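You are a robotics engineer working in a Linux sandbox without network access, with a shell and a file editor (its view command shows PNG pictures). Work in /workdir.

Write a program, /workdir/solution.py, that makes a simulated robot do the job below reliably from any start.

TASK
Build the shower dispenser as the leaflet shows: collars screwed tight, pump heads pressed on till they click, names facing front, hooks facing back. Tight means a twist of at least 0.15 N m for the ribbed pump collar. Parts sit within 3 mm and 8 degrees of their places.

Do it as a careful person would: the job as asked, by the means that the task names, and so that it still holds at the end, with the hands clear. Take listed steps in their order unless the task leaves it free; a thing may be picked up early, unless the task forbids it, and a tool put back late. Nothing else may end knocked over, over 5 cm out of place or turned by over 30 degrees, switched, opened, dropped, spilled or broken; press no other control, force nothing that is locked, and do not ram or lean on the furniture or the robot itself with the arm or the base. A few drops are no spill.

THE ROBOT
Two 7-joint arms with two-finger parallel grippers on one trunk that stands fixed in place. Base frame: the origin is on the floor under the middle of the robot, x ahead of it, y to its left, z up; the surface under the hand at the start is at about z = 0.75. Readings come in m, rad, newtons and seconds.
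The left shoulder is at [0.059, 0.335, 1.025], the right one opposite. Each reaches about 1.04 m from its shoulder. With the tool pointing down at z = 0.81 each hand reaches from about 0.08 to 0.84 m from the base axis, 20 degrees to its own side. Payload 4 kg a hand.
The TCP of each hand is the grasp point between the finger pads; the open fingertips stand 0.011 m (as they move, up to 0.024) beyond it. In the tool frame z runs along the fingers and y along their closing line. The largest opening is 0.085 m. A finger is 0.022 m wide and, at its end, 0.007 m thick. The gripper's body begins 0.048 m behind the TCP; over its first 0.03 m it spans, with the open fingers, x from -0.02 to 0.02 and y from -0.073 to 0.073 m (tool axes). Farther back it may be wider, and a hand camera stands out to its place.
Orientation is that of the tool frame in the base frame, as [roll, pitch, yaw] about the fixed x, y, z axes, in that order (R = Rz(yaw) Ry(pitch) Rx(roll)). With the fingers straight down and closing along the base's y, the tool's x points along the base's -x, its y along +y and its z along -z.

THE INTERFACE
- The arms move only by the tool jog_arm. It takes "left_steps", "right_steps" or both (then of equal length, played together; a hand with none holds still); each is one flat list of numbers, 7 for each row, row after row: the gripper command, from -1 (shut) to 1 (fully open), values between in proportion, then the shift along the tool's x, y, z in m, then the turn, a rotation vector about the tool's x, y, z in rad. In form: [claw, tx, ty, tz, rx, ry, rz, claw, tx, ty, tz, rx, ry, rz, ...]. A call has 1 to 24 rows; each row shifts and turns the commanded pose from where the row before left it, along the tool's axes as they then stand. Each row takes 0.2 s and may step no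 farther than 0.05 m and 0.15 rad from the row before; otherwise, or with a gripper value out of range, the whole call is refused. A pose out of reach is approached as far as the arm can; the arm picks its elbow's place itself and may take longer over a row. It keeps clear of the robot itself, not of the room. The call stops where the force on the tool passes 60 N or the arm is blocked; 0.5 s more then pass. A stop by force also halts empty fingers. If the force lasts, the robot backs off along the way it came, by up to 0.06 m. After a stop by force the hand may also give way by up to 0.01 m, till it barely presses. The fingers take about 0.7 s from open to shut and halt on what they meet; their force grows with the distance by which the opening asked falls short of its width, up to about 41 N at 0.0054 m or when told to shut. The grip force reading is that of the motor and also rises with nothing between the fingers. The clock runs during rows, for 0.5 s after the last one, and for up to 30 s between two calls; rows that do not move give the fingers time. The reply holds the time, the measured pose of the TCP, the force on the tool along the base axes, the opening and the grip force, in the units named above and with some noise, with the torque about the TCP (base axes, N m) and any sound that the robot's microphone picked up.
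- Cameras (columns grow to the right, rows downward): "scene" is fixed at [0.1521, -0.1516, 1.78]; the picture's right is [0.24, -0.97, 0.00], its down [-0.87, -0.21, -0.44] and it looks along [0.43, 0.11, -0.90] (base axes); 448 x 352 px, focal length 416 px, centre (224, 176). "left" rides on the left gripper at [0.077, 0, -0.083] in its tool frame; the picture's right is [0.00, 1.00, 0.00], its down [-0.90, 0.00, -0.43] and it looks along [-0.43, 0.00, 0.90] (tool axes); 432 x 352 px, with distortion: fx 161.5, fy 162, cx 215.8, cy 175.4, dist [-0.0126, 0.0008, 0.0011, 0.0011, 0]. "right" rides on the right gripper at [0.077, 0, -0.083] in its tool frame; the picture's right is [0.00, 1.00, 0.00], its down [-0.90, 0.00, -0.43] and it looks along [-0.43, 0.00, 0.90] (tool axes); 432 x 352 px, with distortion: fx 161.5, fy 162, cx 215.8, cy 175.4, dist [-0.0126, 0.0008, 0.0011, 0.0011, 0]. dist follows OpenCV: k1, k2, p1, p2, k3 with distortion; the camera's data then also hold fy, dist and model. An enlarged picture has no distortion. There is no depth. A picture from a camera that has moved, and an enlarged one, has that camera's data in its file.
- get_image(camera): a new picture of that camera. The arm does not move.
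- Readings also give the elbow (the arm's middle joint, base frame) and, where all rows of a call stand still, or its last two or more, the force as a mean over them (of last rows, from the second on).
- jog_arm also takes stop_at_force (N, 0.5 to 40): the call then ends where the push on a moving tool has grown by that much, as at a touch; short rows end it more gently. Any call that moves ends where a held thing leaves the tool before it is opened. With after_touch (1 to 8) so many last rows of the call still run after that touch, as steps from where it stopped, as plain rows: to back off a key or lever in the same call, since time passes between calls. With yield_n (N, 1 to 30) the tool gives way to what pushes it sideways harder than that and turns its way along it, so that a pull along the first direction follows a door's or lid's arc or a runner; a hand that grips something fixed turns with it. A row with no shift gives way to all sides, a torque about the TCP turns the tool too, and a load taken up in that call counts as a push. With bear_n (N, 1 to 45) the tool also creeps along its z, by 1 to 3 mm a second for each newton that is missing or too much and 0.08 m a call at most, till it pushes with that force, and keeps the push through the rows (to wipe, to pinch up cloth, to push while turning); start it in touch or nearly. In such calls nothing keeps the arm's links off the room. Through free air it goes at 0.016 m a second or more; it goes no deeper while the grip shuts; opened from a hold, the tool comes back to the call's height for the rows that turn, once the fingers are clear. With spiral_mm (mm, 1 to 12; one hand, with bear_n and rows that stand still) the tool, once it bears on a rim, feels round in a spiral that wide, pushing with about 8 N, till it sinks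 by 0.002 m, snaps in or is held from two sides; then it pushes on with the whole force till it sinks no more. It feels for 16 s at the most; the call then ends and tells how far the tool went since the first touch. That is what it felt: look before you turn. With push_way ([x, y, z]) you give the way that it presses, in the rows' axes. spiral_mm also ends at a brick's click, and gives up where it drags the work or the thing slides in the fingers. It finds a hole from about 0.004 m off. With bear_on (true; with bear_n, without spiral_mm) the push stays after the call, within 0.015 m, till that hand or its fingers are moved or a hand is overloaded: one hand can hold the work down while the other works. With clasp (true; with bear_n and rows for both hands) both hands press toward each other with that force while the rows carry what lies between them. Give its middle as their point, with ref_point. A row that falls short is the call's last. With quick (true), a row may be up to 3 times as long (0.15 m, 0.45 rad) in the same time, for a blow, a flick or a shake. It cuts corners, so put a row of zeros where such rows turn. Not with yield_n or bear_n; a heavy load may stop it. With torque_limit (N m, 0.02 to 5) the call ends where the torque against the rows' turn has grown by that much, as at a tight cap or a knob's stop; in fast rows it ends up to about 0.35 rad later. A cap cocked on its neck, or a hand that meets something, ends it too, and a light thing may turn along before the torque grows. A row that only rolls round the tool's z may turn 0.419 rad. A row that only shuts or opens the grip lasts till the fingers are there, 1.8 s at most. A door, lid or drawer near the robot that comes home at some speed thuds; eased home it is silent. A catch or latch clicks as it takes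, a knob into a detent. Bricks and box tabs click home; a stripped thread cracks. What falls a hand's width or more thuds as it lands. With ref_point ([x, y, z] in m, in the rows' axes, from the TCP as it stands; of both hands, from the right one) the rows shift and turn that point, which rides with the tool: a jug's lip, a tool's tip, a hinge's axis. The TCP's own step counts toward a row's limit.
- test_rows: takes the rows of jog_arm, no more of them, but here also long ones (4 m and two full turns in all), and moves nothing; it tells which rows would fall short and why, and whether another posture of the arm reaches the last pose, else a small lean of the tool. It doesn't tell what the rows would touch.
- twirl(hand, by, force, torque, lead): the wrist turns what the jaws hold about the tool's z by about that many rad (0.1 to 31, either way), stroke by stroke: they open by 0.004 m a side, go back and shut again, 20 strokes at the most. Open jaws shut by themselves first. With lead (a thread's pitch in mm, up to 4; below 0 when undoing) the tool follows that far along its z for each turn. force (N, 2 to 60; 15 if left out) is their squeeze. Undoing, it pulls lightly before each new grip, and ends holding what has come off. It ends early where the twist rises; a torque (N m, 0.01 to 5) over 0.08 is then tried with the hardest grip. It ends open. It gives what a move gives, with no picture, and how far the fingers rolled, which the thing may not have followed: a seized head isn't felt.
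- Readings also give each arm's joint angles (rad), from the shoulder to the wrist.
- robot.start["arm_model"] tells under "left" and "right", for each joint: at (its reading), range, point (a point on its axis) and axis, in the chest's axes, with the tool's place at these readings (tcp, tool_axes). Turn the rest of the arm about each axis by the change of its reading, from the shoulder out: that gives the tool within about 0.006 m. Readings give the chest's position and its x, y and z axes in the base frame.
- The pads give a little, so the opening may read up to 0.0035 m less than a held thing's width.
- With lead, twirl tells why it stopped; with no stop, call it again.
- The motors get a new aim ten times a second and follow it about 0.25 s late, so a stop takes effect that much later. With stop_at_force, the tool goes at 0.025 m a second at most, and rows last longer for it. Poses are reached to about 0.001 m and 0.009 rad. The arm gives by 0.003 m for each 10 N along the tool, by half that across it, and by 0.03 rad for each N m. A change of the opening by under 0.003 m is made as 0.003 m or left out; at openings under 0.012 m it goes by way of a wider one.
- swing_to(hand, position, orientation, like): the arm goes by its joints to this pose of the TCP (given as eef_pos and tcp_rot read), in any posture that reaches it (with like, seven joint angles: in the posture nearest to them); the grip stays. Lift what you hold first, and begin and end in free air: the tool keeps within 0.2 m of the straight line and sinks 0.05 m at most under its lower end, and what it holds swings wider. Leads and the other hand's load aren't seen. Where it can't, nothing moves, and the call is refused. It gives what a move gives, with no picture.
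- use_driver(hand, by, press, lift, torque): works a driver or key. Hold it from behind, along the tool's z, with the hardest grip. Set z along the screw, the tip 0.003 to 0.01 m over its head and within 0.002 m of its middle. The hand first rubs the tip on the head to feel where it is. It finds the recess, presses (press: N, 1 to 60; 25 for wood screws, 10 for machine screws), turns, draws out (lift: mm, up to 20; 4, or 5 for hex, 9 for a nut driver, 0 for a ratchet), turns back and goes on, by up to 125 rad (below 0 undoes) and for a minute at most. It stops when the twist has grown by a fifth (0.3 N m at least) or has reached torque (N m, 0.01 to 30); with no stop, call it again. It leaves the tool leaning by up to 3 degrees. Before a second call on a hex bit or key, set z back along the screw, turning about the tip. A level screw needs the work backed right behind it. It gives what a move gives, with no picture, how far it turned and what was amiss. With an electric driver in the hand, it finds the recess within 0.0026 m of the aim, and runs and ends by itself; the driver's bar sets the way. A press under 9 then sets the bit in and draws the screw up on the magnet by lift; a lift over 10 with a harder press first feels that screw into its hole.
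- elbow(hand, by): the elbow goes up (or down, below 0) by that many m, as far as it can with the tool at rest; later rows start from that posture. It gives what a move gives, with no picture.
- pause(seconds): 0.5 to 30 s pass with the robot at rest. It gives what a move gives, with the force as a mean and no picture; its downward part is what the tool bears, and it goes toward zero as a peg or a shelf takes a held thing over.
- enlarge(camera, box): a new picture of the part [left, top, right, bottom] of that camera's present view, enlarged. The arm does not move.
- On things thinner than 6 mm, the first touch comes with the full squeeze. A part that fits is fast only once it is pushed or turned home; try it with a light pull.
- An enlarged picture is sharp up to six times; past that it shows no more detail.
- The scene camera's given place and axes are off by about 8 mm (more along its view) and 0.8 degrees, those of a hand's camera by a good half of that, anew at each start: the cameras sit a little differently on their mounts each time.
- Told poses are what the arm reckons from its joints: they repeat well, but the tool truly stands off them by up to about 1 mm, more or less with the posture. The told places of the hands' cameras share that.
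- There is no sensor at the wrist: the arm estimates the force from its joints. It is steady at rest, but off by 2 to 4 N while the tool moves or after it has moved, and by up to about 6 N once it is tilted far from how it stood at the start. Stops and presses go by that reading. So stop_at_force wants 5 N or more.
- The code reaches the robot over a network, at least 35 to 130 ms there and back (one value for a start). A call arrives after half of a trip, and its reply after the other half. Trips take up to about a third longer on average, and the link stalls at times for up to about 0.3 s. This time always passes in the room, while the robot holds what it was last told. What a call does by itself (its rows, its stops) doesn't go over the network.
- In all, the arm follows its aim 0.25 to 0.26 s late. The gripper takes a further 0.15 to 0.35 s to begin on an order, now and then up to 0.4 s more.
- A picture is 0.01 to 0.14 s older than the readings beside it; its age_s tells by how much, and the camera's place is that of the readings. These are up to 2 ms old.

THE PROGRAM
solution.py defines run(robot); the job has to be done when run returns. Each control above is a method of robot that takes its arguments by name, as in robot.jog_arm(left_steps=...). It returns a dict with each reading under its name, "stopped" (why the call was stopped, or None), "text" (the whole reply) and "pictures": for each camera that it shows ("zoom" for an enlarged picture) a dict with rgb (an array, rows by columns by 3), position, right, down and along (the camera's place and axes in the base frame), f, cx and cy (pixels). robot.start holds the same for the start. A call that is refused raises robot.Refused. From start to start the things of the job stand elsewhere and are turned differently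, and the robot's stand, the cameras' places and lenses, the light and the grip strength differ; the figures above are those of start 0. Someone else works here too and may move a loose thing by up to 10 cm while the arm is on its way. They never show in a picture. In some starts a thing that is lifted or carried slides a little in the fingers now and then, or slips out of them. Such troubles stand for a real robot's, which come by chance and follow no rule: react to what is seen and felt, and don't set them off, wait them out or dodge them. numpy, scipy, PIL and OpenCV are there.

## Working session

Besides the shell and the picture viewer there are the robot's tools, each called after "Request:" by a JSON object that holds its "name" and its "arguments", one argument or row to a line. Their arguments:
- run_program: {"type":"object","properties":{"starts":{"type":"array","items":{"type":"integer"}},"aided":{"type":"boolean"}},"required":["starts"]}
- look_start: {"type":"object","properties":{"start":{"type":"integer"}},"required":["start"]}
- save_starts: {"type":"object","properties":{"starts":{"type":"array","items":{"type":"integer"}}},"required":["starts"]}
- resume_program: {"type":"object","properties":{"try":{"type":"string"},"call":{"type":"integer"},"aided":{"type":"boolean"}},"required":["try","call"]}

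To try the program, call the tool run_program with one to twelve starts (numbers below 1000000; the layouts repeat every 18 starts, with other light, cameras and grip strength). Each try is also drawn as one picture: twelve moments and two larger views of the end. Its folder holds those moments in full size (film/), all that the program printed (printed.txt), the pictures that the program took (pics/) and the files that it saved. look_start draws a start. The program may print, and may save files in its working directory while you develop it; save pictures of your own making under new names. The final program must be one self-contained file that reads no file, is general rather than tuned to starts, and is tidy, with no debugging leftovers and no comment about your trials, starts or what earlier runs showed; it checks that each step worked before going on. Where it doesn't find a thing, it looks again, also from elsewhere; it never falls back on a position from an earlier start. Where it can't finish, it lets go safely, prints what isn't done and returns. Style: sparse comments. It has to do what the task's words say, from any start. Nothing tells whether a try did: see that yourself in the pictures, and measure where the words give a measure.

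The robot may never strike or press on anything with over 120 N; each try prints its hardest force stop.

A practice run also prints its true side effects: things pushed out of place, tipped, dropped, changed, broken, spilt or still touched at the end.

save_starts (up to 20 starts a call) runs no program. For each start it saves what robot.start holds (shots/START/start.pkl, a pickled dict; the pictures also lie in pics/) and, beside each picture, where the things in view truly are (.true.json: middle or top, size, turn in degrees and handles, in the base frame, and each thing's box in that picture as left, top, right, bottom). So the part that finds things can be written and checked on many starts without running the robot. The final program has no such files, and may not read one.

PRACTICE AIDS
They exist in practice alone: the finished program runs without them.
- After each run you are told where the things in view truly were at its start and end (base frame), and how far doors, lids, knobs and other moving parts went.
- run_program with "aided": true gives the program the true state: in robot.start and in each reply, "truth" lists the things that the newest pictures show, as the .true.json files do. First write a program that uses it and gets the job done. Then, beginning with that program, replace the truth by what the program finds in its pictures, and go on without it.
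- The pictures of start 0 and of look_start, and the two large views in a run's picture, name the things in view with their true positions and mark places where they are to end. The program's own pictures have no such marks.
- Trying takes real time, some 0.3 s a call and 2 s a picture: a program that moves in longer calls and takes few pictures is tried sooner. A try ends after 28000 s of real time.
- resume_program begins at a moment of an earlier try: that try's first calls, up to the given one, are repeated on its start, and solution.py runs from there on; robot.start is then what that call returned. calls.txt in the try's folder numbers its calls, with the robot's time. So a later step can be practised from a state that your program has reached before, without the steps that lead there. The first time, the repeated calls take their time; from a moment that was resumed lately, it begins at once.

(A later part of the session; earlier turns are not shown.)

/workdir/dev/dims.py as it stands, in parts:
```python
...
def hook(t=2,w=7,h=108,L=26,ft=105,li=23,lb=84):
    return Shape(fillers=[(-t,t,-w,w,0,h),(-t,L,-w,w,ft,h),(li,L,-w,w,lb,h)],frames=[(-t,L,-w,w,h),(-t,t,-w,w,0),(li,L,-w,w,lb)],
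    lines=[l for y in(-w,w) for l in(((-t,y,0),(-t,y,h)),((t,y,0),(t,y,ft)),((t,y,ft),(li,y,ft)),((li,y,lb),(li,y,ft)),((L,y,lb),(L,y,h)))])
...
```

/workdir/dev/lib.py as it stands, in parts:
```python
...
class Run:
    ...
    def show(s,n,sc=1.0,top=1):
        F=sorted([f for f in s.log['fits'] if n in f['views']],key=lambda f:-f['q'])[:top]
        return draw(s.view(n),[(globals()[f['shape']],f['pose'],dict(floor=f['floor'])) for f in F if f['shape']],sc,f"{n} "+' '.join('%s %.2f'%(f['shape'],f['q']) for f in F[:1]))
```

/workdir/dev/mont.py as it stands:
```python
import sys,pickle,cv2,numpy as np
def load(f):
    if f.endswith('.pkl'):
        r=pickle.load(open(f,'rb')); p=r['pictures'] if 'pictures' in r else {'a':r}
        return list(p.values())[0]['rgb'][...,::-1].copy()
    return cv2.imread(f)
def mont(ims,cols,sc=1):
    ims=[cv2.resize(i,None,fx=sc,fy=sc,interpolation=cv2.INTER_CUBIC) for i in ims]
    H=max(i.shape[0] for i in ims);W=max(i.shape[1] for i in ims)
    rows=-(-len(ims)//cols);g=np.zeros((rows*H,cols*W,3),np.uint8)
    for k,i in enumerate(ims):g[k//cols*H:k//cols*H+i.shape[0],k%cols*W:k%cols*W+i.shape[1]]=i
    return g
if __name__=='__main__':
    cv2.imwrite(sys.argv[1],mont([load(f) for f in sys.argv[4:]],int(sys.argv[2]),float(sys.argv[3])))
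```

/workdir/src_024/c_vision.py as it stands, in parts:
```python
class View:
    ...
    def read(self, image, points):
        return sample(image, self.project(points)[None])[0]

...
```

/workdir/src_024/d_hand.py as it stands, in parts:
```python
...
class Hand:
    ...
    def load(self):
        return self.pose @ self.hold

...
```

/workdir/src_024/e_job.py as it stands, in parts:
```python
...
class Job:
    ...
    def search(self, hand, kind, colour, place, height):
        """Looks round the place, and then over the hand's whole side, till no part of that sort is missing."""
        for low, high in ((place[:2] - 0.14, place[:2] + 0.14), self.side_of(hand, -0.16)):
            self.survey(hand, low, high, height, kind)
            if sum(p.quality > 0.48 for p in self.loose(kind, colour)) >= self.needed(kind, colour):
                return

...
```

```bash
cd /workdir; for s in 133 142; do grep -n -B3 -A12 "!! look_closely" runs/024_start$s/log.txt | cut -c1-220; echo; done; python3 - <<'E'
import pickle,glob,re,numpy as np,collections
Q=collections.defaultdict(list)
for d in sorted(glob.glob('runs/02[04]_*')):
    for l in open(d+'/log.txt'):
        m=re.search(r'look_closely (?:orange |green |blue )?([a-z ]+)\[.*q(\d\.\d+)',l)
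        if m and '!!' not in l: Q[m[1]].append(float(m[2]))
        m=re.search(r'inspect (?:orange |green |blue )?([a-z ]+)\[.*q(\d\.\d+)',l)
        if m: Q['insp '+m[1]].append(float(m[2]))
        m=re.search(r'LIH (?:orange |green |blue )?([a-z ]+) q(\d\.\d+)',l)
        if m: Q['LIH '+m[1]].append(float(m[2]))
        m=re.search(r' base (True|False) q(\d\.\d+)',l)
        if m: Q['base'].append(float(m[2]))
    L=pickle.load(open(d+'/log.pkl','rb'))
    Q['cal']+=[f['q'] for f in L['fits'] if f['shape']=='BASE' and len(f['views'])==1 and (2<=f['views'][0]<=6 or 18<=f['views'][0]<=22)] if '130' not in d else []
    Q['first']+=[f['q'] for f in L['fits'] if f['shape']=='BASE' and f['views'][0]<2]
    Q['calall']+=[f['q'] for f in L['fits'] if f['shape']=='BASE' and len(f['views'])>1]
for k,v in Q.items(): print(k,len(v),np.sort(v)[:6].round(2),np.median(v).round(2))
E
```

```text
55-128/49   inspect orange name plate[495.6 43.6 766.1|-0.0 -0.0 -0.2]q0.87 -> True
56-128/49 *mount_part l bottle -1 t=250
57-128/49  *pick l blue bottle[649.8 391.8 761.1|0.0 -0.2 13.6]q0.63 t=250
58:131/50    !! look_closely the blue bottle isn't where it was w57.9 [650.1 392.0 887.5|-180.0 -0.1 -76.5]
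59-131/50   !! pick the blue bottle isn't where it was w57.9 [650.1 392.0 887.5|-180.0 -0.1 -76.5]
60-132/50  *search l bottle blue [650.1 392.  887.5] 0.2050 t=258
61-132/50   *survey l [510.1 252. ] [790.1 532. ] 0.2050 bottle t=258
62-141/54    spot 4.7s (blue bottle[603.2 315.0 760.7|0.3 0.0 15.6]q0.60)
63-141/54  *pick l blue bottle[603.2 315.0 760.7|0.3 0.0 15.6]q0.60 t=271
64-144/55   look_closely blue bottle[602.6 313.8 760.4|0.5 -0.4 15.4]q0.67 -> None
65-150/56   LIH blue bottle q0.61 [-0.3 1.8 61.6|179.9 -0.8 -89.8] w46.1
66-150/56  *put l -1 t=290
67-154/57    base True q0.61 [541.2 -25.4 794.0|0.0 0.0 0.0]
68-155/58    LIH blue bottle q0.57 [-0.1 1.3 61.7|179.9 -0.9 -89.8] w46.1
69-155/58   seat [541.2 -93.4 768.0|0.0 0.0 0.0]
70-157/58   lower_in over 0.9 off [ 0.7 -0.4]

42-112/43   inspect green name plate[495.8 -74.7 766.3|-0.1 -0.0 0.0]q0.84 -> True
43-112/43 *mount_part l name plate 1 t=227
44-112/43  *pick l orange name plate[455.5 111.2 762.7|0.5 -0.2 0.1]q0.48 t=227
45:115/44    !! look_closely the orange name plate isn't where it was w51.5 [454.7 109.6 838.8|179.5 0.0 -179.7]
46-115/44   !! pick the orange name plate isn't where it was w51.5 [454.7 109.6 838.8|179.5 0.0 -179.7]
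47-116/44  *search l name plate orange [454.7 109.6 838.8] 0.2050 t=233
48-116/44   *survey l [314.7 -30.4] [594.7 249.6] 0.2050 name plate t=233
49-125/48    spot 23.4s (orange name plate[455.9 105.1 762.8|-0.1 -1.1 0.0]q0.52 orange name plate[456.1 195.8 769.2|90.0 0.0 0.1]q0.22 orange name plate[480.8 101.9 751.9|2.7 -90.0 -2.6]q0.16 orange name plate[455.2 249
50-125/48   *survey l [ 352.2 -234.7] [812.2 495.3] 0.2050 name plate t=245
51-155/63  *pick l orange name plate[456.0 105.2 762.4|-0.4 -1.1 0.1]q0.60 t=309
52-158/64   look_closely orange name plate[455.5 104.9 763.1|-0.1 -1.4 -0.1]q0.88 -> None
53-163/65   LIH orange name plate q0.76 [0.4 -0.1 43.4|179.8 0.0 -180.0] w40.0
54-163/65  *put l 1 t=323
55-165/66    base True q0.85 [542.4 -75.0 794.3|-0.0 -0.0 0.1]
56-166/67    LIH orange name plate q0.77 [0.6 0.2 43.3|179.7 -0.1 -179.9] w40.0
57-166/67   seat [495.4 -7.0 766.3|-0.0 -0.0 0.1]

name plate 51 [0.64 0.71 0.72 0.73 0.82 0.82] 0.87
LIH name plate 105 [0.62 0.65 0.67 0.69 0.72 0.72] 0.82
base 334 [0.42 0.5  0.51 0.51 0.51 0.51] 0.68
insp name plate 51 [0.83 0.83 0.83 0.84 0.84 0.84] 0.88
bottle 57 [0.57 0.6  0.63 0.64 0.65 0.65] 0.71
LIH bottle 110 [0.46 0.47 0.49 0.5  0.51 0.52] 0.59
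insp bottle 51 [0.59 0.62 0.63 0.64 0.64 0.64] 0.68
neck seal 51 [0.84 0.84 0.84 0.84 0.85 0.85] 0.87
LIH neck seal 105 [0.75 0.76 0.77 0.78 0.78 0.78] 0.83
insp neck seal 51 [0.81 0.81 0.82 0.82 0.82 0.82] 0.84
pump 51 [0.59 0.59 0.62 0.64 0.66 0.67] 0.71
LIH pump 102 [0.61 0.61 0.62 0.62 0.62 0.62] 0.69
insp pump 51 [0.55 0.58 0.67 0.67 0.67 0.68] 0.72
collar 56 [0.79 0.82 0.83 0.83 0.83 0.84] 0.86
LIH collar 103 [0.73 0.75 0.76 0.77 0.77 0.78] 0.84
pump head 48 [0.72 0.73 0.73 0.73 0.73 0.74] 0.77
LIH pump head 97 [0.61 0.63 0.63 0.64 0.64 0.64] 0.71
insp pump head 48 [0.66 0.68 0.69 0.7  0.7  0.71] 0.75
hook 37 [0.67 0.68 0.69 0.7  0.7  0.71] 0.73
LIH hook 81 [0.61 0.64 0.64 0.65 0.65 0.65] 0.71
insp hook 32 [0.66 0.66 0.67 0.68 0.69 0.69] 0.74
cal 170 [0.88 0.88 0.88 0.88 0.89 0.89] 0.95
first 36 [0.39 0.39 0.42 0.44 0.54 0.61] 0.9
calall 34 [0.9  0.91 0.91 0.92 0.92 0.92] 0.93
```

```bash
cd /workdir && cat > tmp/v.py <<'E'
exec(open('/workdir/dev/lib.py').read())
ims=[]
for d,ns in (('024_start139',[38,43]),('024_start142',[43,63]),('024_start133',[49])):
    r=Run(d)
    for n in ns: ims.append(r.show(n,1.0))
cv2.imwrite('/workdir/tmp/a.png',mont(ims,3))
E
python3 tmp/v.py; sed -n 303,345p runs/024_start139/log.txt | cut -c1-230
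```

```text
615/135   lower_in over -2.0 off [ 0.4 -0.3]
618/136   inspect hook[558.7 139.5 768.0|-0.0 2.9 -0.4]q0.72 -> True
618/136 *mount_part r hook -1 t=1158
618/136  *pick r hook[663.5 -284.5 761.4|0.4 3.1 1.6]q0.62 t=1158
623/137   look_closely hook[663.4 -285.6 760.5|-0.5 4.0 -0.1]q0.75 -> None
629/138   LIH hook q0.74 [-17.1 -12.3 116.8|170.1 0.4 89.7] w28.1
629/138  *put r -1 t=1173
630/138    > jog_arm  [ 573.8  -88.4 1020.9] w0.0 F [-1.0, 1.2, 1.5] ['heard: thud', 'stopped in row 18 (right hand): the held thing left the tool; the commanded pose is now the measured one']
630/138    !! aim_at the hook has slipped out w0.0 [573.8 -88.4 1020.9|-179.8 -9.5 89.3]
636/138   press hook[559.6 -86.3 768.1|0.0 0.0 -0.0]q0.74 -> -0.0055
636/138   !! put the hook isn't in its seat w0.0 [559.2 -86.3 920.1|179.9 -0.1 89.4]
637/138  *search r hook None [559.2 -86.3 920.1] 0.2050 t=1189
637/138   *survey r [ 419.2 -226.3] [699.2  53.7] 0.2050 hook t=1189
646/142    spot 74.6s (hook[587.3 -97.8 766.8|90.0 -0.0 20.1]q0.58 hook[522.1 -12.9 761.3|1.0 3.1 177.5]q0.25 hook[727.3 -178.1 766.9|-90.0 -0.0 100.2]q0.24 hook[562.0 -23.3 762.0|-1.4 4.4 -97.0]q0.00 hook[487.8 89.9 767.1|90.0 0.
646/142  *pick r hook[587.3 -97.8 766.8|90.0 -0.0 20.1]q0.58 90 t=1203
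648/143   look_closely hook[587.7 -97.7 766.4|90.0 -0.1 20.1]q0.78 -> None
651/144   look_closely hook[587.3 -98.2 766.3|90.0 0.0 20.2]q0.71 -> None
657/145   LIH hook q0.69 [94.3 -12.2 18.3|-90.1 -2.6 90.5] w28.1
657/145  *put_down r None t=1248
657/145   free_place None -> ([554.3 -146.1 767.1|90.0 0.0 0.0] R)
659/146   LIH hook q0.65 [93.9 -12.4 18.1|-90.2 -3.4 90.5] w28.1
661/146   > jog_arm 5 [ 566.3 -239.8  785.7] w28.1 F [-0.4, 1.1, 1.0] ['touch']
663/146  *pick r hook[554.0 -146.0 767.1|90.0 0.0 0.0]q0.65 40 t=1260
665/147   look_closely hook[555.5 -146.1 766.5|90.0 -0.1 -0.2]q0.71 -> None
669/148   look_closely hook[554.9 -145.8 766.4|90.0 0.1 -0.2]q0.68 -> None
675/149   LIH hook q0.65 [57.8 -11.8 98.6|-140.0 0.9 90.0] w28.1
675/149  *put_down r None t=1280
675/149   free_place None -> ([664.2 -285.5 761.1|0.0 0.0 -0.1] R)
677/150   LIH hook q0.68 [58.1 -11.9 99.1|-140.0 0.9 90.1] w28.1
680/150    > jog_arm 6 [ 677.2 -266.7  873.9] w28.1 F [0.2, 1.4, 0.5] ['touch']
680/150   lower_in over -0.3 off [-0.7  0. ]
682/150  *pick r hook[663.5 -285.5 761.1|-0.0 3.0 -0.1]q0.68 t=1295
685/151   look_closely hook[663.8 -283.4 759.5|0.7 3.8 -0.6]q0.72 -> None
691/152   LIH hook q0.72 [-16.6 -12.1 115.9|169.9 0.4 89.6] w28.1
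691/152  *put r -1 t=1307
693/153    base True q0.71 [543.3 26.7 794.1|0.0 0.0 -0.1]
694/154    LIH hook q0.67 [-16.9 -12.3 115.9|169.9 0.4 89.5] w28.1
694/154   seat [559.2 -86.4 768.1|0.0 0.0 -0.1]
697/154   lower_in over -1.6 off [0.1 0.1]
700/155   inspect hook[558.4 -86.8 768.0|0.1 2.6 -0.2]q0.68 -> True
```

View /workdir/tmp/a.png

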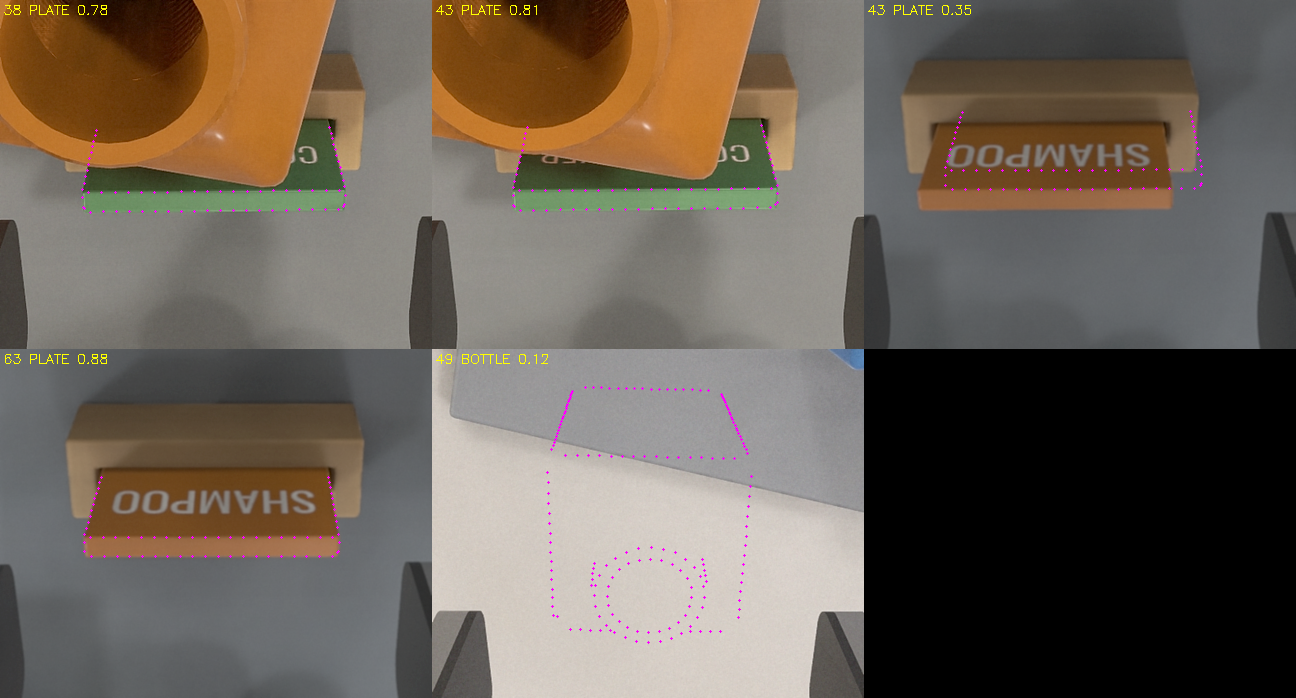

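```bash
cd /workdir && python3 - <<'E'
import glob,re
for d in sorted(glob.glob('runs/024_*')):
    T=[];out=[]
    for l in open(d+'/log.txt'):
        m=re.search(r"'T(-?\d\.\d+) yaw(-?\d+)",l)
        if m: T.append((float(m[1]),int(m[2])))
        if 'screw over' in l: out.append(' '.join('%.2f@%d'%t for t in T[-5:])+' h'+l.split()[-1]);T=[]
    print(d[-3:],' | '.join(out))
E
ls runs/024_start139/film; cat dev/mont.py
```

```text
127 0.12@-57 0.03@-88 0.05@61 0.37@58 0.70@54 h-1.8 | 0.19@-99 0.03@105 0.41@102 0.47@98 0.70@94 h-1.3 | 0.11@-57 0.09@-98 -0.05@127 0.50@124 0.64@120 h0.6
128 0.23@76 0.23@71 0.49@67 0.50@63 0.76@59 h-1.7 | 0.33@-57 0.28@-99 0.10@103 0.56@100 0.53@96 h-0.3 | 0.45@129 0.50@124 0.16@120 0.46@115 0.65@111 h-3.8
130 
131 0.39@17 0.51@13 0.42@9 0.50@4 0.64@0 h-6.5 | -0.13@-57 0.01@-88 -0.10@57 0.38@54 0.76@50 h-2.4 | -0.05@-98 -0.21@101 0.39@98 0.58@94 0.74@90 h-1.8
132 -0.37@96 0.15@93 0.40@89 0.48@85 0.61@81 h-5.6 | -0.21@134 0.28@131 0.46@127 0.54@123 0.67@118 h-4.5 | 0.18@154 -0.11@147 0.21@143 0.60@139 0.73@136 h-5.2
133 -0.26@65 0.28@62 0.46@58 0.55@54 0.75@50 h-1.5 | -0.30@104 0.24@101 0.31@97 0.51@93 0.63@89 h-1.8 | 0.20@106 0.21@102 0.24@97 0.45@93 0.62@89 h0.8
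135 0.05@-57 0.06@-88 0.07@59 0.37@56 0.75@52 h-1.5 | 0.02@-57 -0.05@-98 -0.07@96 0.49@93 0.60@89 h-2.3 | 0.11@-57 0.02@-98 -0.19@91 0.50@88 0.79@84 h-2.2
136 0.06@-57 0.08@-88 0.17@60 0.49@56 0.70@52 h-2.2 | 0.09@-57 0.15@-99 -0.05@100 0.35@97 0.77@93 h-1.6 | 0.14@-98 -0.16@102 0.34@99 0.58@95 0.62@91 h-1.8
137 0.10@75 0.12@71 0.29@67 0.39@63 0.66@59 h-0.9 | 0.16@126 -0.12@97 0.44@93 0.58@89 0.68@85 h-0.7 | 0.13@119 0.42@114 0.26@110 0.58@107 0.83@102 h-1.1
139 0.12@-56 0.09@-88 -0.05@59 0.42@56 0.76@52 h-1.8 | 0.05@-57 0.18@-88 0.14@64 0.57@60 0.52@56 h-2.6 | 0.00@103 0.36@99 0.47@95 0.56@91 0.62@87 h-1.6
140 0.26@68 0.33@64 0.41@60 0.63@56 0.74@52 h-0.8 | -0.01@70 0.39@66 0.43@61 0.50@58 0.71@54 h-1.3 | -0.03@105 0.38@102 0.42@98 0.54@94 0.71@90 h-1.3
142 -0.07@-88 0.03@66 0.42@62 0.60@58 0.54@54 h-1.4 | -0.11@103 0.30@99 0.40@95 0.59@91 0.71@87 h-0.7 | -0.13@112 0.37@108 0.56@105 0.39@100 0.69@96 h-3.1
00_0s.png
01_39s.png
02_99s.png
03_146s.png
04_246s.png
05_341s.png
06_425s.png
07_583s.png
08_802s.png
09_994s.png
10_1164s.png
11_1328s.png
import sys,pickle,cv2,numpy as np
def load(f):
    if f.endswith('.pkl'):
        r=pickle.load(open(f,'rb')); p=r['pictures'] if 'pictures' in r else {'a':r}
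        return list(p.values())[0]['rgb'][...,::-1].copy()
    return cv2.imread(f)
def mont(ims,cols,sc=1):
    ims=[cv2.resize(i,None,fx=sc,fy=sc,interpolation=cv2.INTER_CUBIC) for i in ims]
    H=max(i.shape[0] for i in ims);W=max(i.shape[1] for i in ims)
    rows=-(-len(ims)//cols);g=np.zeros((rows*H,cols*W,3),np.uint8)
    for k,i in enumerate(ims):g[k//cols*H:k//cols*H+i.shape[0],k%cols*W:k%cols*W+i.shape[1]]=i
    return g
if __name__=='__main__':
    cv2.imwrite(sys.argv[1],mont([load(f) for f in sys.argv[4:]],int(sys.argv[2]),float(sys.argv[3])))
```

View /workdir/runs/024_start139/film.png

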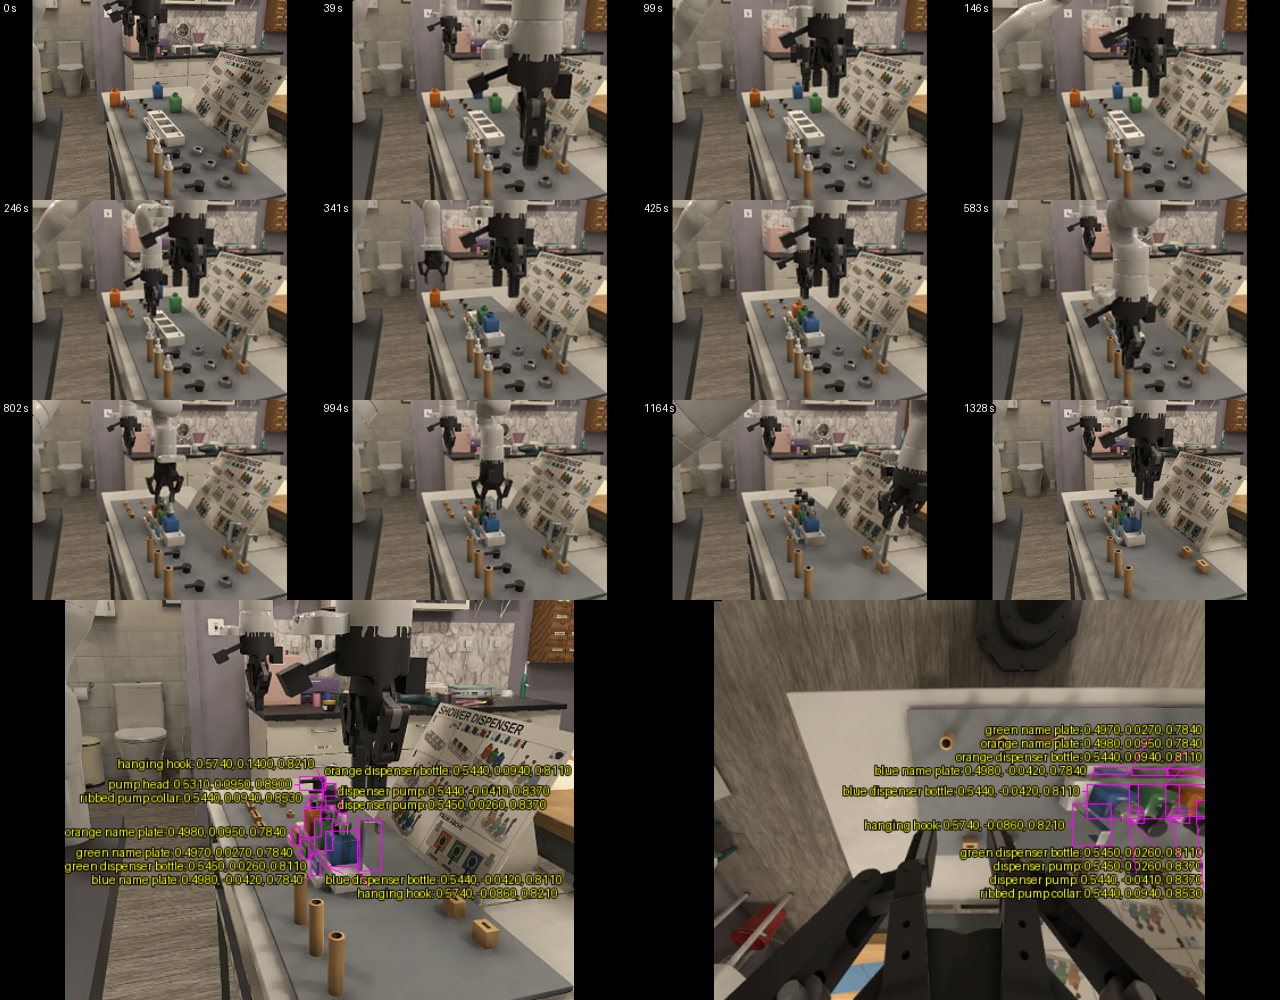

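```bash
cd /workdir && python3 - <<'E'
import glob,re
for d in sorted(glob.glob('runs/024_*')):
    t=open(d+'/log.txt').read().split('*mount_part')
    out=[]
    for s in t:
        if s.startswith(' r pump head'):
            out.append('snap%d press%s insp%s'%(s.count('snap'),re.findall(r'press .*-> (\S+)',s),re.findall(r'inspect .*q(\S+) -> (\w)',s)))
    print(d[-3:],' | '.join(out), 'pecks',[len(re.findall(r'jog_arm 6',s)) for s in t[1:]])
E
grep -n -A16 "mount_part r pump head 1" runs/024_start139/log.txt | cut -c1-200; grep -h -o "heard: [a-z ]*" runs/024*/log.txt | sort | uniq -c
```

```text
127 snap1 press[] insp[('0.73', 'T')] | snap1 press[] insp[('0.70', 'T')] | snap1 press[] insp[('0.75', 'T')] pecks [1, 1, 1, 0, 0, 1, 3, 3, 3, 1, 1, 1, 1, 1, 1, 1, 1, 1, 1, 0]
128 snap1 press[] insp[('0.78', 'T')] | snap1 press[] insp[('0.75', 'T')] | snap1 press[] insp[('0.76', 'T')] pecks [1, 0, 1, 1, 1, 1, 3, 3, 3, 1, 1, 1, 1, 1, 1, 1, 1, 1, 5, 6]
130  pecks []
131 snap1 press[] insp[('0.71', 'T')] | snap1 press['0.0017'] insp[('0.68', 'T')] | snap1 press[] insp[('0.74', 'T')] pecks [1, 1, 1, 1, 1, 1, 3, 3, 6, 1, 1, 1, 1, 1, 1, 1, 3, 1, 5, 0]
132 snap1 press[] insp[('0.77', 'T')] | snap1 press[] insp[('0.74', 'T')] | snap1 press[] insp[('0.75', 'T')] pecks [1, 0, 1, 1, 1, 1, 1, 2, 3, 1, 1, 1, 1, 1, 1, 1, 1, 1, 1, 0]
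133 snap1 press['0.0014'] insp[('0.76', 'T')] | snap1 press[] insp[('0.72', 'T')] | snap1 press['0.0011'] insp[('0.69', 'T')] pecks [2, 1, 1, 0, 0, 1, 2, 3, 3, 1, 1, 1, 1, 1, 1, 3, 1, 3, 4, 1]
135 snap1 press['0.0016'] insp[('0.78', 'T')] | snap1 press['0.0012'] insp[('0.73', 'T')] | snap1 press[] insp[('0.74', 'T')] pecks [1, 1, 1, 0, 1, 1, 3, 3, 3, 1, 1, 1, 1, 1, 1, 3, 3, 1, 1, 1]
136 snap1 press[] insp[('0.78', 'T')] | snap1 press['0.0014'] insp[('0.73', 'T')] | snap1 press[] insp[('0.74', 'T')] pecks [1, 1, 1, 1, 1, 1, 3, 3, 3, 1, 1, 1, 1, 1, 1, 1, 3, 1, 11, 6]
137 snap1 press[] insp[('0.79', 'T')] | snap1 press[] insp[('0.75', 'T')] | snap1 press[] insp[('0.75', 'T')] pecks [1, 1, 1, 1, 1, 1, 3, 3, 3, 1, 1, 1, 1, 2, 1, 1, 1, 1, 5, 11]
139 snap1 press['0.0013'] insp[('0.74', 'T')] | snap1 press['0.0013'] insp[('0.70', 'T')] | snap1 press[] insp[('0.78', 'T')] pecks [1, 1, 1, 1, 1, 1, 3, 3, 3, 1, 1, 1, 1, 1, 1, 3, 3, 1, 0, 1]
140 snap1 press[] insp[('0.76', 'T')] | snap1 press['0.0018'] insp[('0.74', 'T')] | snap1 press[] insp[('0.76', 'T')] pecks [1, 1, 1, 1, 1, 1, 3, 3, 3, 1, 1, 1, 1, 1, 1, 1, 3, 1, 0, 0]
142 snap1 press[] insp[('0.74', 'T')] | snap1 press[] insp[('0.74', 'T')] | snap1 press[] insp[('0.73', 'T')] pecks [1, 1, 1, 1, 1, 1, 3, 3, 3, 1, 1, 1, 1, 1, 1, 1, 1, 1, 0, 5]
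251:528/116 *mount_part r pump head 1 t=1014
252-528/116  *pick r pump head[518.7 -164.9 760.8|-0.0 0.1 -0.5]q0.63 t=1014
253-531/117   look_closely pump head[519.4 -164.5 760.5|-0.0 0.1 0.2]q0.78 -> None
254-537/118   LIH pump head q0.73 [-0.4 0.0 28.7|179.9 0.2 -179.9] w24.8
255-537/118  *put r 1 t=1027
256-539/119    base True q0.56 [541.9 26.4 794.1|0.0 0.0 -0.7]
257-540/120    LIH pump head q0.68 [-0.5 0.0 28.8|179.9 0.1 -179.9] w24.8
258-540/120   seat [543.7 94.7 880.1|0.0 0.0 -0.7]
259-543/120    > jog_arm 6 [543.1  94.8 916.4] w24.8 F [-0.6, 0.0, 2.7] ['touch']
260-543/120   lower_in over 7.5 off [-0.3  0. ]
261-544/120   > jog_arm 30 [542.9  94.3 913. ] w24.8 F [-0.9, 0.5, 2.2] ['touch']
262-549/120    > jog_arm 6 [543.7  95.  928.4] w0.0 F [-1.5, 1.3, 2.5] ['touch']
263-550/120    > jog_arm 40 [543.2  95.5 923.4] w0.0 F [-4.4, -0.1, 41.0] ['heard: snap']
264-552/120    > jog_arm 6 [544.4  95.2 924.4] w0.0 F [-2.1, 1.7, 2.1] ['touch']
265-553/120   press pump head[543.7 94.7 880.1|0.0 0.0 -0.7]q0.68 -> 0.0013
266-554/121   inspect pump head[543.1 94.3 880.1|-0.3 -0.0 -0.4]q0.74 -> True
267-554/121 *mount_part r pump head 0 t=1057
     33 heard: snap
      1 heard: thud
```

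```bash
cd /workdir; python3 - <<'E'
import glob,re
for d in sorted(glob.glob('runs/02[04]_*')):
    t=open(d+'/log.txt').read().split('*mount_part')
    for s in t:
        if s.startswith(' r hook'):
            print(d[-3:],s[8:10],'pecks',len(re.findall(r'jog_arm 6',s)),re.findall(r'lower_in (.*)',s)[-1],'LIH',' '.join(re.findall(r'LIH hook q\S+ (\[.*\])',s)[1:]),'seat',re.findall(r'seat (\[.*\])',s)[-1],'insp',re.findall(r'inspect hook(\[.*\])',s))
E
grep -A22 "mount_part r hook 1" runs/024_start136/log.txt | cut -c1-200
```

```text
108 1  pecks 1 over -0.8 off [ 0.2 -0.4] LIH [-16.4 -11.1 115.8|170.1 -0.7 90.2] seat [564.6 -9.7 768.2|0.0 0.0 1.7] insp ['[564.7 -9.8 768.0|-0.0 0.8 1.4]']
108 -1 pecks 1 over -0.6 off [ 0.5 -1. ] LIH [-16.4 -10.8 116.2|169.9 -0.5 90.2] seat [570.9 -235.8 768.2|0.0 0.0 1.6] insp ['[571.3 -236.3 768.0|-0.1 0.4 1.5]']
116 1  pecks 1 over -1.4 off [0.8 0.5] LIH [-16.1 -10.6 115.9|170.2 -0.2 90.1] seat [560.4 -9.8 767.9|-0.0 0.0 1.6] insp ['[560.4 -9.6 767.8|-0.0 1.1 1.0]']
116 -1 pecks 0 over -1.2 off [-0.1 -0.4] LIH [-17.2 -10.2 116.5|169.7 0.1 90.3] seat [566.6 -235.4 767.9|-0.0 0.0 1.6] insp ['[566.5 -236.2 767.7|-0.1 2.5 2.0]']
120 1  pecks 0 over -1.0 off [-0.3 -0.3] LIH [-17.0 -12.5 116.0|169.8 0.2 90.1] seat [568.5 189.9 768.2|-0.0 0.0 -3.3] insp ['[568.0 190.4 768.1|-0.0 2.7 -3.1]']
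120 -1 pecks 1 over -0.1 off [ 0.3 -0.6] LIH [-17.2 -12.8 116.5|169.7 -0.3 90.0] seat [555.3 -35.6 768.2|-0.0 0.0 -3.4] insp ['[555.6 -35.4 768.1|0.1 0.6 -3.6]']
123 1  pecks 0 over -0.9 off [0.2 0. ] LIH [-15.5 -11.9 117.3|170.2 -0.2 90.1] seat [556.1 87.4 767.9|-0.0 0.0 1.1] insp ['[555.8 87.1 767.7|0.1 2.3 1.9]']
123 -1 pecks 0 over -0.9 off [0.4 0.5] LIH [-17.0 -12.4 116.1|170.1 -0.5 89.9] seat [560.8 -138.3 767.9|-0.0 0.0 1.2] insp ['[559.5 -138.4 767.8|0.1 3.0 2.3]']
125 1  pecks 0 over -1.6 off [-0.9 -0.3] LIH [-16.7 -12.3 116.0|169.9 0.7 90.1] seat [555.2 141.4 767.9|0.0 -0.0 0.8] insp ['[554.7 142.1 767.7|-0.1 2.6 0.4]']
125 -1 pecks 0 over -1.4 off [-0.7  0.1] LIH [-17.4 -11.3 117.0|169.8 1.2 90.0] seat [558.9 -84.2 767.9|0.0 0.0 0.7] insp ['[558.2 -84.2 767.7|0.0 2.8 1.1]']
127 1  pecks 1 over -1.6 off [0.1 0.3] LIH [-16.6 -12.1 116.1|169.9 0.7 90.1] seat [558.2 90.2 768.2|-0.0 0.0 -0.1] insp ['[557.5 90.2 768.0|-0.1 2.8 0.2]']
127 -1 pecks 0 over -1.9 off [0.  0.2] LIH [-16.8 -12.5 116.0|170.0 0.5 89.9] seat [557.6 -135.4 768.2|-0.0 0.0 -0.2] insp ['[557.0 -135.6 768.2|0.2 2.1 1.2]']
128 1  pecks 5 over -1.5 off [-0.7 -1.2] LIH [-16.3 -10.8 117.0|170.1 0.8 89.9] [-16.3 -11.1 116.8|170.1 0.6 89.8] seat [560.1 40.1 767.1|-0.0 0.0 0.4] insp ['[559.0 40.4 767.0|-0.0 2.9 0.1]']
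128 -1 pecks 6 over -1.5 off [-0.4 -1.5] LIH [-17.7 -11.8 118.7|170.0 0.2 90.0] [-17.4 -11.9 118.8|170.1 0.1 90.1] seat [561.4 -185.5 767.1|-0.0 0.0 0.3] insp ['[560.5 -185.6 766.9|-0.1 2.6 0.1]']
131 1  pecks 5 over -1.9 off [-1.2 -1.1] LIH [-16.7 -9.9 115.7|170.2 0.4 90.0] [-16.7 -10.0 115.6|170.2 0.2 90.0] seat [558.9 141.4 767.7|0.0 0.0 2.9] insp ['[557.9 141.3 767.6|0.1 2.4 4.0]']
131 -1 pecks 0 over -1.3 off [-0.2  0.2] LIH [-16.1 -12.3 117.0|170.2 -1.0 90.2] seat [570.5 -84.5 767.7|0.0 0.0 2.9] insp ['[570.6 -84.6 767.5|-0.2 0.1 2.7]']
132 1  pecks 1 over -2.4 off [ 0.2 -0.2] LIH [-16.8 -10.3 116.3|169.9 0.3 90.3] [-16.7 -10.6 116.5|169.9 0.3 90.3] seat [563.9 -13.8 767.6|-0.0 0.0 -0.6] insp ['[563.0 -13.1 767.4|-0.1 2.9 -1.1]']
132 -1 pecks 0 over -1.2 off [ 0.4 -0.2] LIH [-16.8 -11.9 115.9|169.8 -0.8 90.2] seat [561.6 -239.3 767.6|-0.0 0.0 -0.6] insp ['[561.6 -239.0 767.4|-0.1 0.6 -1.0]']
133 1  pecks 4 over -0.1 off [-0.4 -0.9] LIH [-16.0 -11.3 118.0|170.0 0.0 90.1] [-16.2 -11.4 117.9|170.0 -0.0 90.1] seat [561.6 88.8 768.4|-0.0 0.0 0.9] insp ['[561.2 89.3 768.2|-0.1 2.1 0.7]']
133 -1 pecks 1 over -0.8 off [0.4 0.8] LIH [-16.8 -11.4 116.0|170.0 -0.3 90.0] seat [565.1 -137.4 768.4|-0.0 0.0 0.8] insp ['[564.4 -137.8 768.3|0.1 2.8 0.7]']
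135 1  pecks 1 over -0.2 off [ 0.5 -0.4] LIH [-14.7 -11.0 116.4|170.6 -0.4 90.1] seat [554.9 89.6 768.2|-0.0 0.0 2.5] insp ['[555.2 89.7 768.1|-0.2 0.3 2.1]']
135 -1 pecks 1 over 0.1 off [ 0.3 -0.5] LIH [-15.4 -11.3 116.8|170.2 -0.5 90.2] seat [564.5 -136.1 768.2|-0.0 0.0 2.4] insp ['[564.8 -135.8 768.1|-0.2 0.3 2.0]']
136 1  pecks 11 over -0.8 off [-1.5 -1.8] LIH [-16.0 -10.7 115.9|170.2 -0.4 89.9] [-15.8 -11.1 116.2|170.2 -0.4 89.9] [-15.7 -11.3 116.3|170.2 -0.4 89.9] seat [557.9 90.2 767.8|-0.0 0.0 2.6] insp ['[556.9 90.6 767.7|0.0 2.3 1.7]']
136 -1 pecks 6 over -0.6 off [-0.2 -1.3] LIH [-16.2 -10.4 116.2|170.0 -0.0 90.0] [-15.9 -10.4 116.4|170.1 -0.0 90.1] seat [567.5 -135.6 767.8|-0.0 0.0 2.4] insp ['[566.7 -135.3 767.7|-0.0 2.8 2.5]']
137 1  pecks 5 over -0.7 off [-0.2 -1.6] LIH [-15.7 -12.0 116.0|170.4 1.0 90.2] [-15.8 -11.8 116.1|170.4 0.9 90.2] seat [559.6 38.7 768.0|-0.0 0.0 0.4] insp ['[559.1 39.2 767.9|-0.1 2.7 0.1]']
137 -1 pecks 11 over -1.2 off [-1.3 -1.5] LIH [-17.2 -12.1 116.5|170.0 0.7 90.1] [-17.2 -12.6 116.7|170.0 0.6 90.1] [-17.3 -12.5 116.8|170.1 0.7 90.0] seat [561.1 -187.0 768.0|-0.0 0.0 0.2] insp ['[560.3 -187.0 767.8|-0.1 2.6 -0.1]']
139 1  pecks 0 over -2.0 off [ 0.4 -0.3] LIH [-16.8 -12.2 116.6|169.7 0.5 89.7] seat [559.7 139.7 768.1|0.0 0.0 -0.0] insp ['[558.7 139.5 768.0|-0.0 2.9 -0.4]']
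139 -1 pecks 1 over -1.6 off [0.1 0.1] LIH [94.3 -12.2 18.3|-90.1 -2.6 90.5] [93.9 -12.4 18.1|-90.2 -3.4 90.5] [57.8 -11.8 98.6|-140.0 0.9 90.0] [58.1 -11.9 99.1|-140.0 0.9 90.1] [-16.6 -12.1 115.9|169.9 0.4 89.6] [-16.9 -12.3 115.9|169.9 0.4 89.5] seat [559.2 -86.4 768.1|0.0 0.0 -0.1] insp ['[558.4 -86.8 768.0|0.1 2.6 -0.2]']
140 1  pecks 0 over -1.7 off [-0.  0.] LIH [-17.4 -12.7 116.8|170.0 0.4 90.0] seat [559.8 140.0 767.9|0.0 0.0 -0.4] insp ['[559.4 140.1 767.7|-0.0 1.9 -0.5]']
140 -1 pecks 0 over -1.2 off [ 0.1 -0. ] LIH [-17.3 -12.6 116.2|169.9 0.5 89.8] seat [558.7 -85.7 767.9|0.0 0.0 -0.4] insp ['[557.6 -85.8 767.7|0.0 2.8 -0.8]']
142 1  pecks 0 over -2.1 off [ 0.4 -0.8] LIH [-16.4 -12.6 115.9|170.1 0.2 89.8] seat [562.4 40.3 767.5|-0.0 0.0 -0.4] insp ['[562.3 40.3 767.3|-0.1 1.0 -1.1]']
142 -1 pecks 5 over -1.5 off [-0.6 -1.2] LIH [-16.6 -11.9 116.7|170.0 0.7 89.8] [-16.6 -12.1 116.7|170.1 0.7 89.8] seat [560.6 -185.4 767.5|-0.0 0.0 -0.5] insp ['[560.3 -185.7 767.3|-0.2 0.6 -0.8]']
567/123 *mount_part r hook 1 t=1058
567/123  *pick r hook[666.2 -255.0 760.9|-0.0 2.8 -1.6]q0.57 t=1058
570/124   look_closely hook[665.2 -258.1 760.3|-1.4 4.5 0.1]q0.71 -> None
576/125   LIH hook q0.64 [-15.9 -11.5 116.0|170.2 -0.3 89.8] w28.0
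576/125  *put r 1 t=1070
579/126    base True q0.58 [547.0 -23.4 793.8|-0.0 0.0 2.6]
580/127    LIH hook q0.73 [-16.0 -10.7 115.9|170.2 -0.4 89.9] w28.0
580/127   seat [557.9 90.2 767.8|-0.0 0.0 2.6]
583/127    > jog_arm 6 [569.5  86.7 910.2] w28.0 F [0.0, 1.7, 0.2] ['touch']
584/128    LIH hook q0.71 [-15.8 -11.1 116.2|170.2 -0.4 89.9] w28.0
586/128    > jog_arm 6 [569.7  86.9 910. ] w28.0 F [0.3, 0.9, -1.4] ['touch']
589/128    > jog_arm 6 [569.1  87.5 910.3] w28.0 F [-1.0, 0.7, -0.9] ['touch']
592/128    > jog_arm 6 [569.2  86.7 910.1] w28.0 F [-0.2, 0.7, -1.3] ['touch']
595/128    > jog_arm 6 [568.9  86.2 910.2] w28.0 F [-0.4, 1.0, -0.4] ['touch']
598/128    > jog_arm 6 [569.2  86.1 910.1] w28.0 F [-0.5, 1.3, -0.5] ['touch']
601/128    > jog_arm 6 [570.2  85.6 910.3] w28.0 F [0.4, 0.8, -0.6] ['touch']
602/129    LIH hook q0.72 [-15.7 -11.3 116.3|170.2 -0.4 89.9] w28.0
605/129    > jog_arm 6 [571.1  87.7 910.2] w28.0 F [-0.8, 1.5, -0.5] ['touch']
608/129    > jog_arm 6 [570.   87.7 910.2] w28.0 F [-1.1, 2.4, 0.0] ['touch']
611/129    > jog_arm 6 [568.1  87.2 910.3] w28.0 F [-1.9, 0.6, 0.1] ['touch']
614/129    > jog_arm 6 [568.1  86.3 910.1] w28.0 F [-0.7, 0.1, 0.5] ['touch']
617/129   lower_in over -0.8 off [-1.5 -1.8]
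620/130   inspect hook[556.9 90.6 767.7|0.0 2.3 1.7]q0.75 -> True
```

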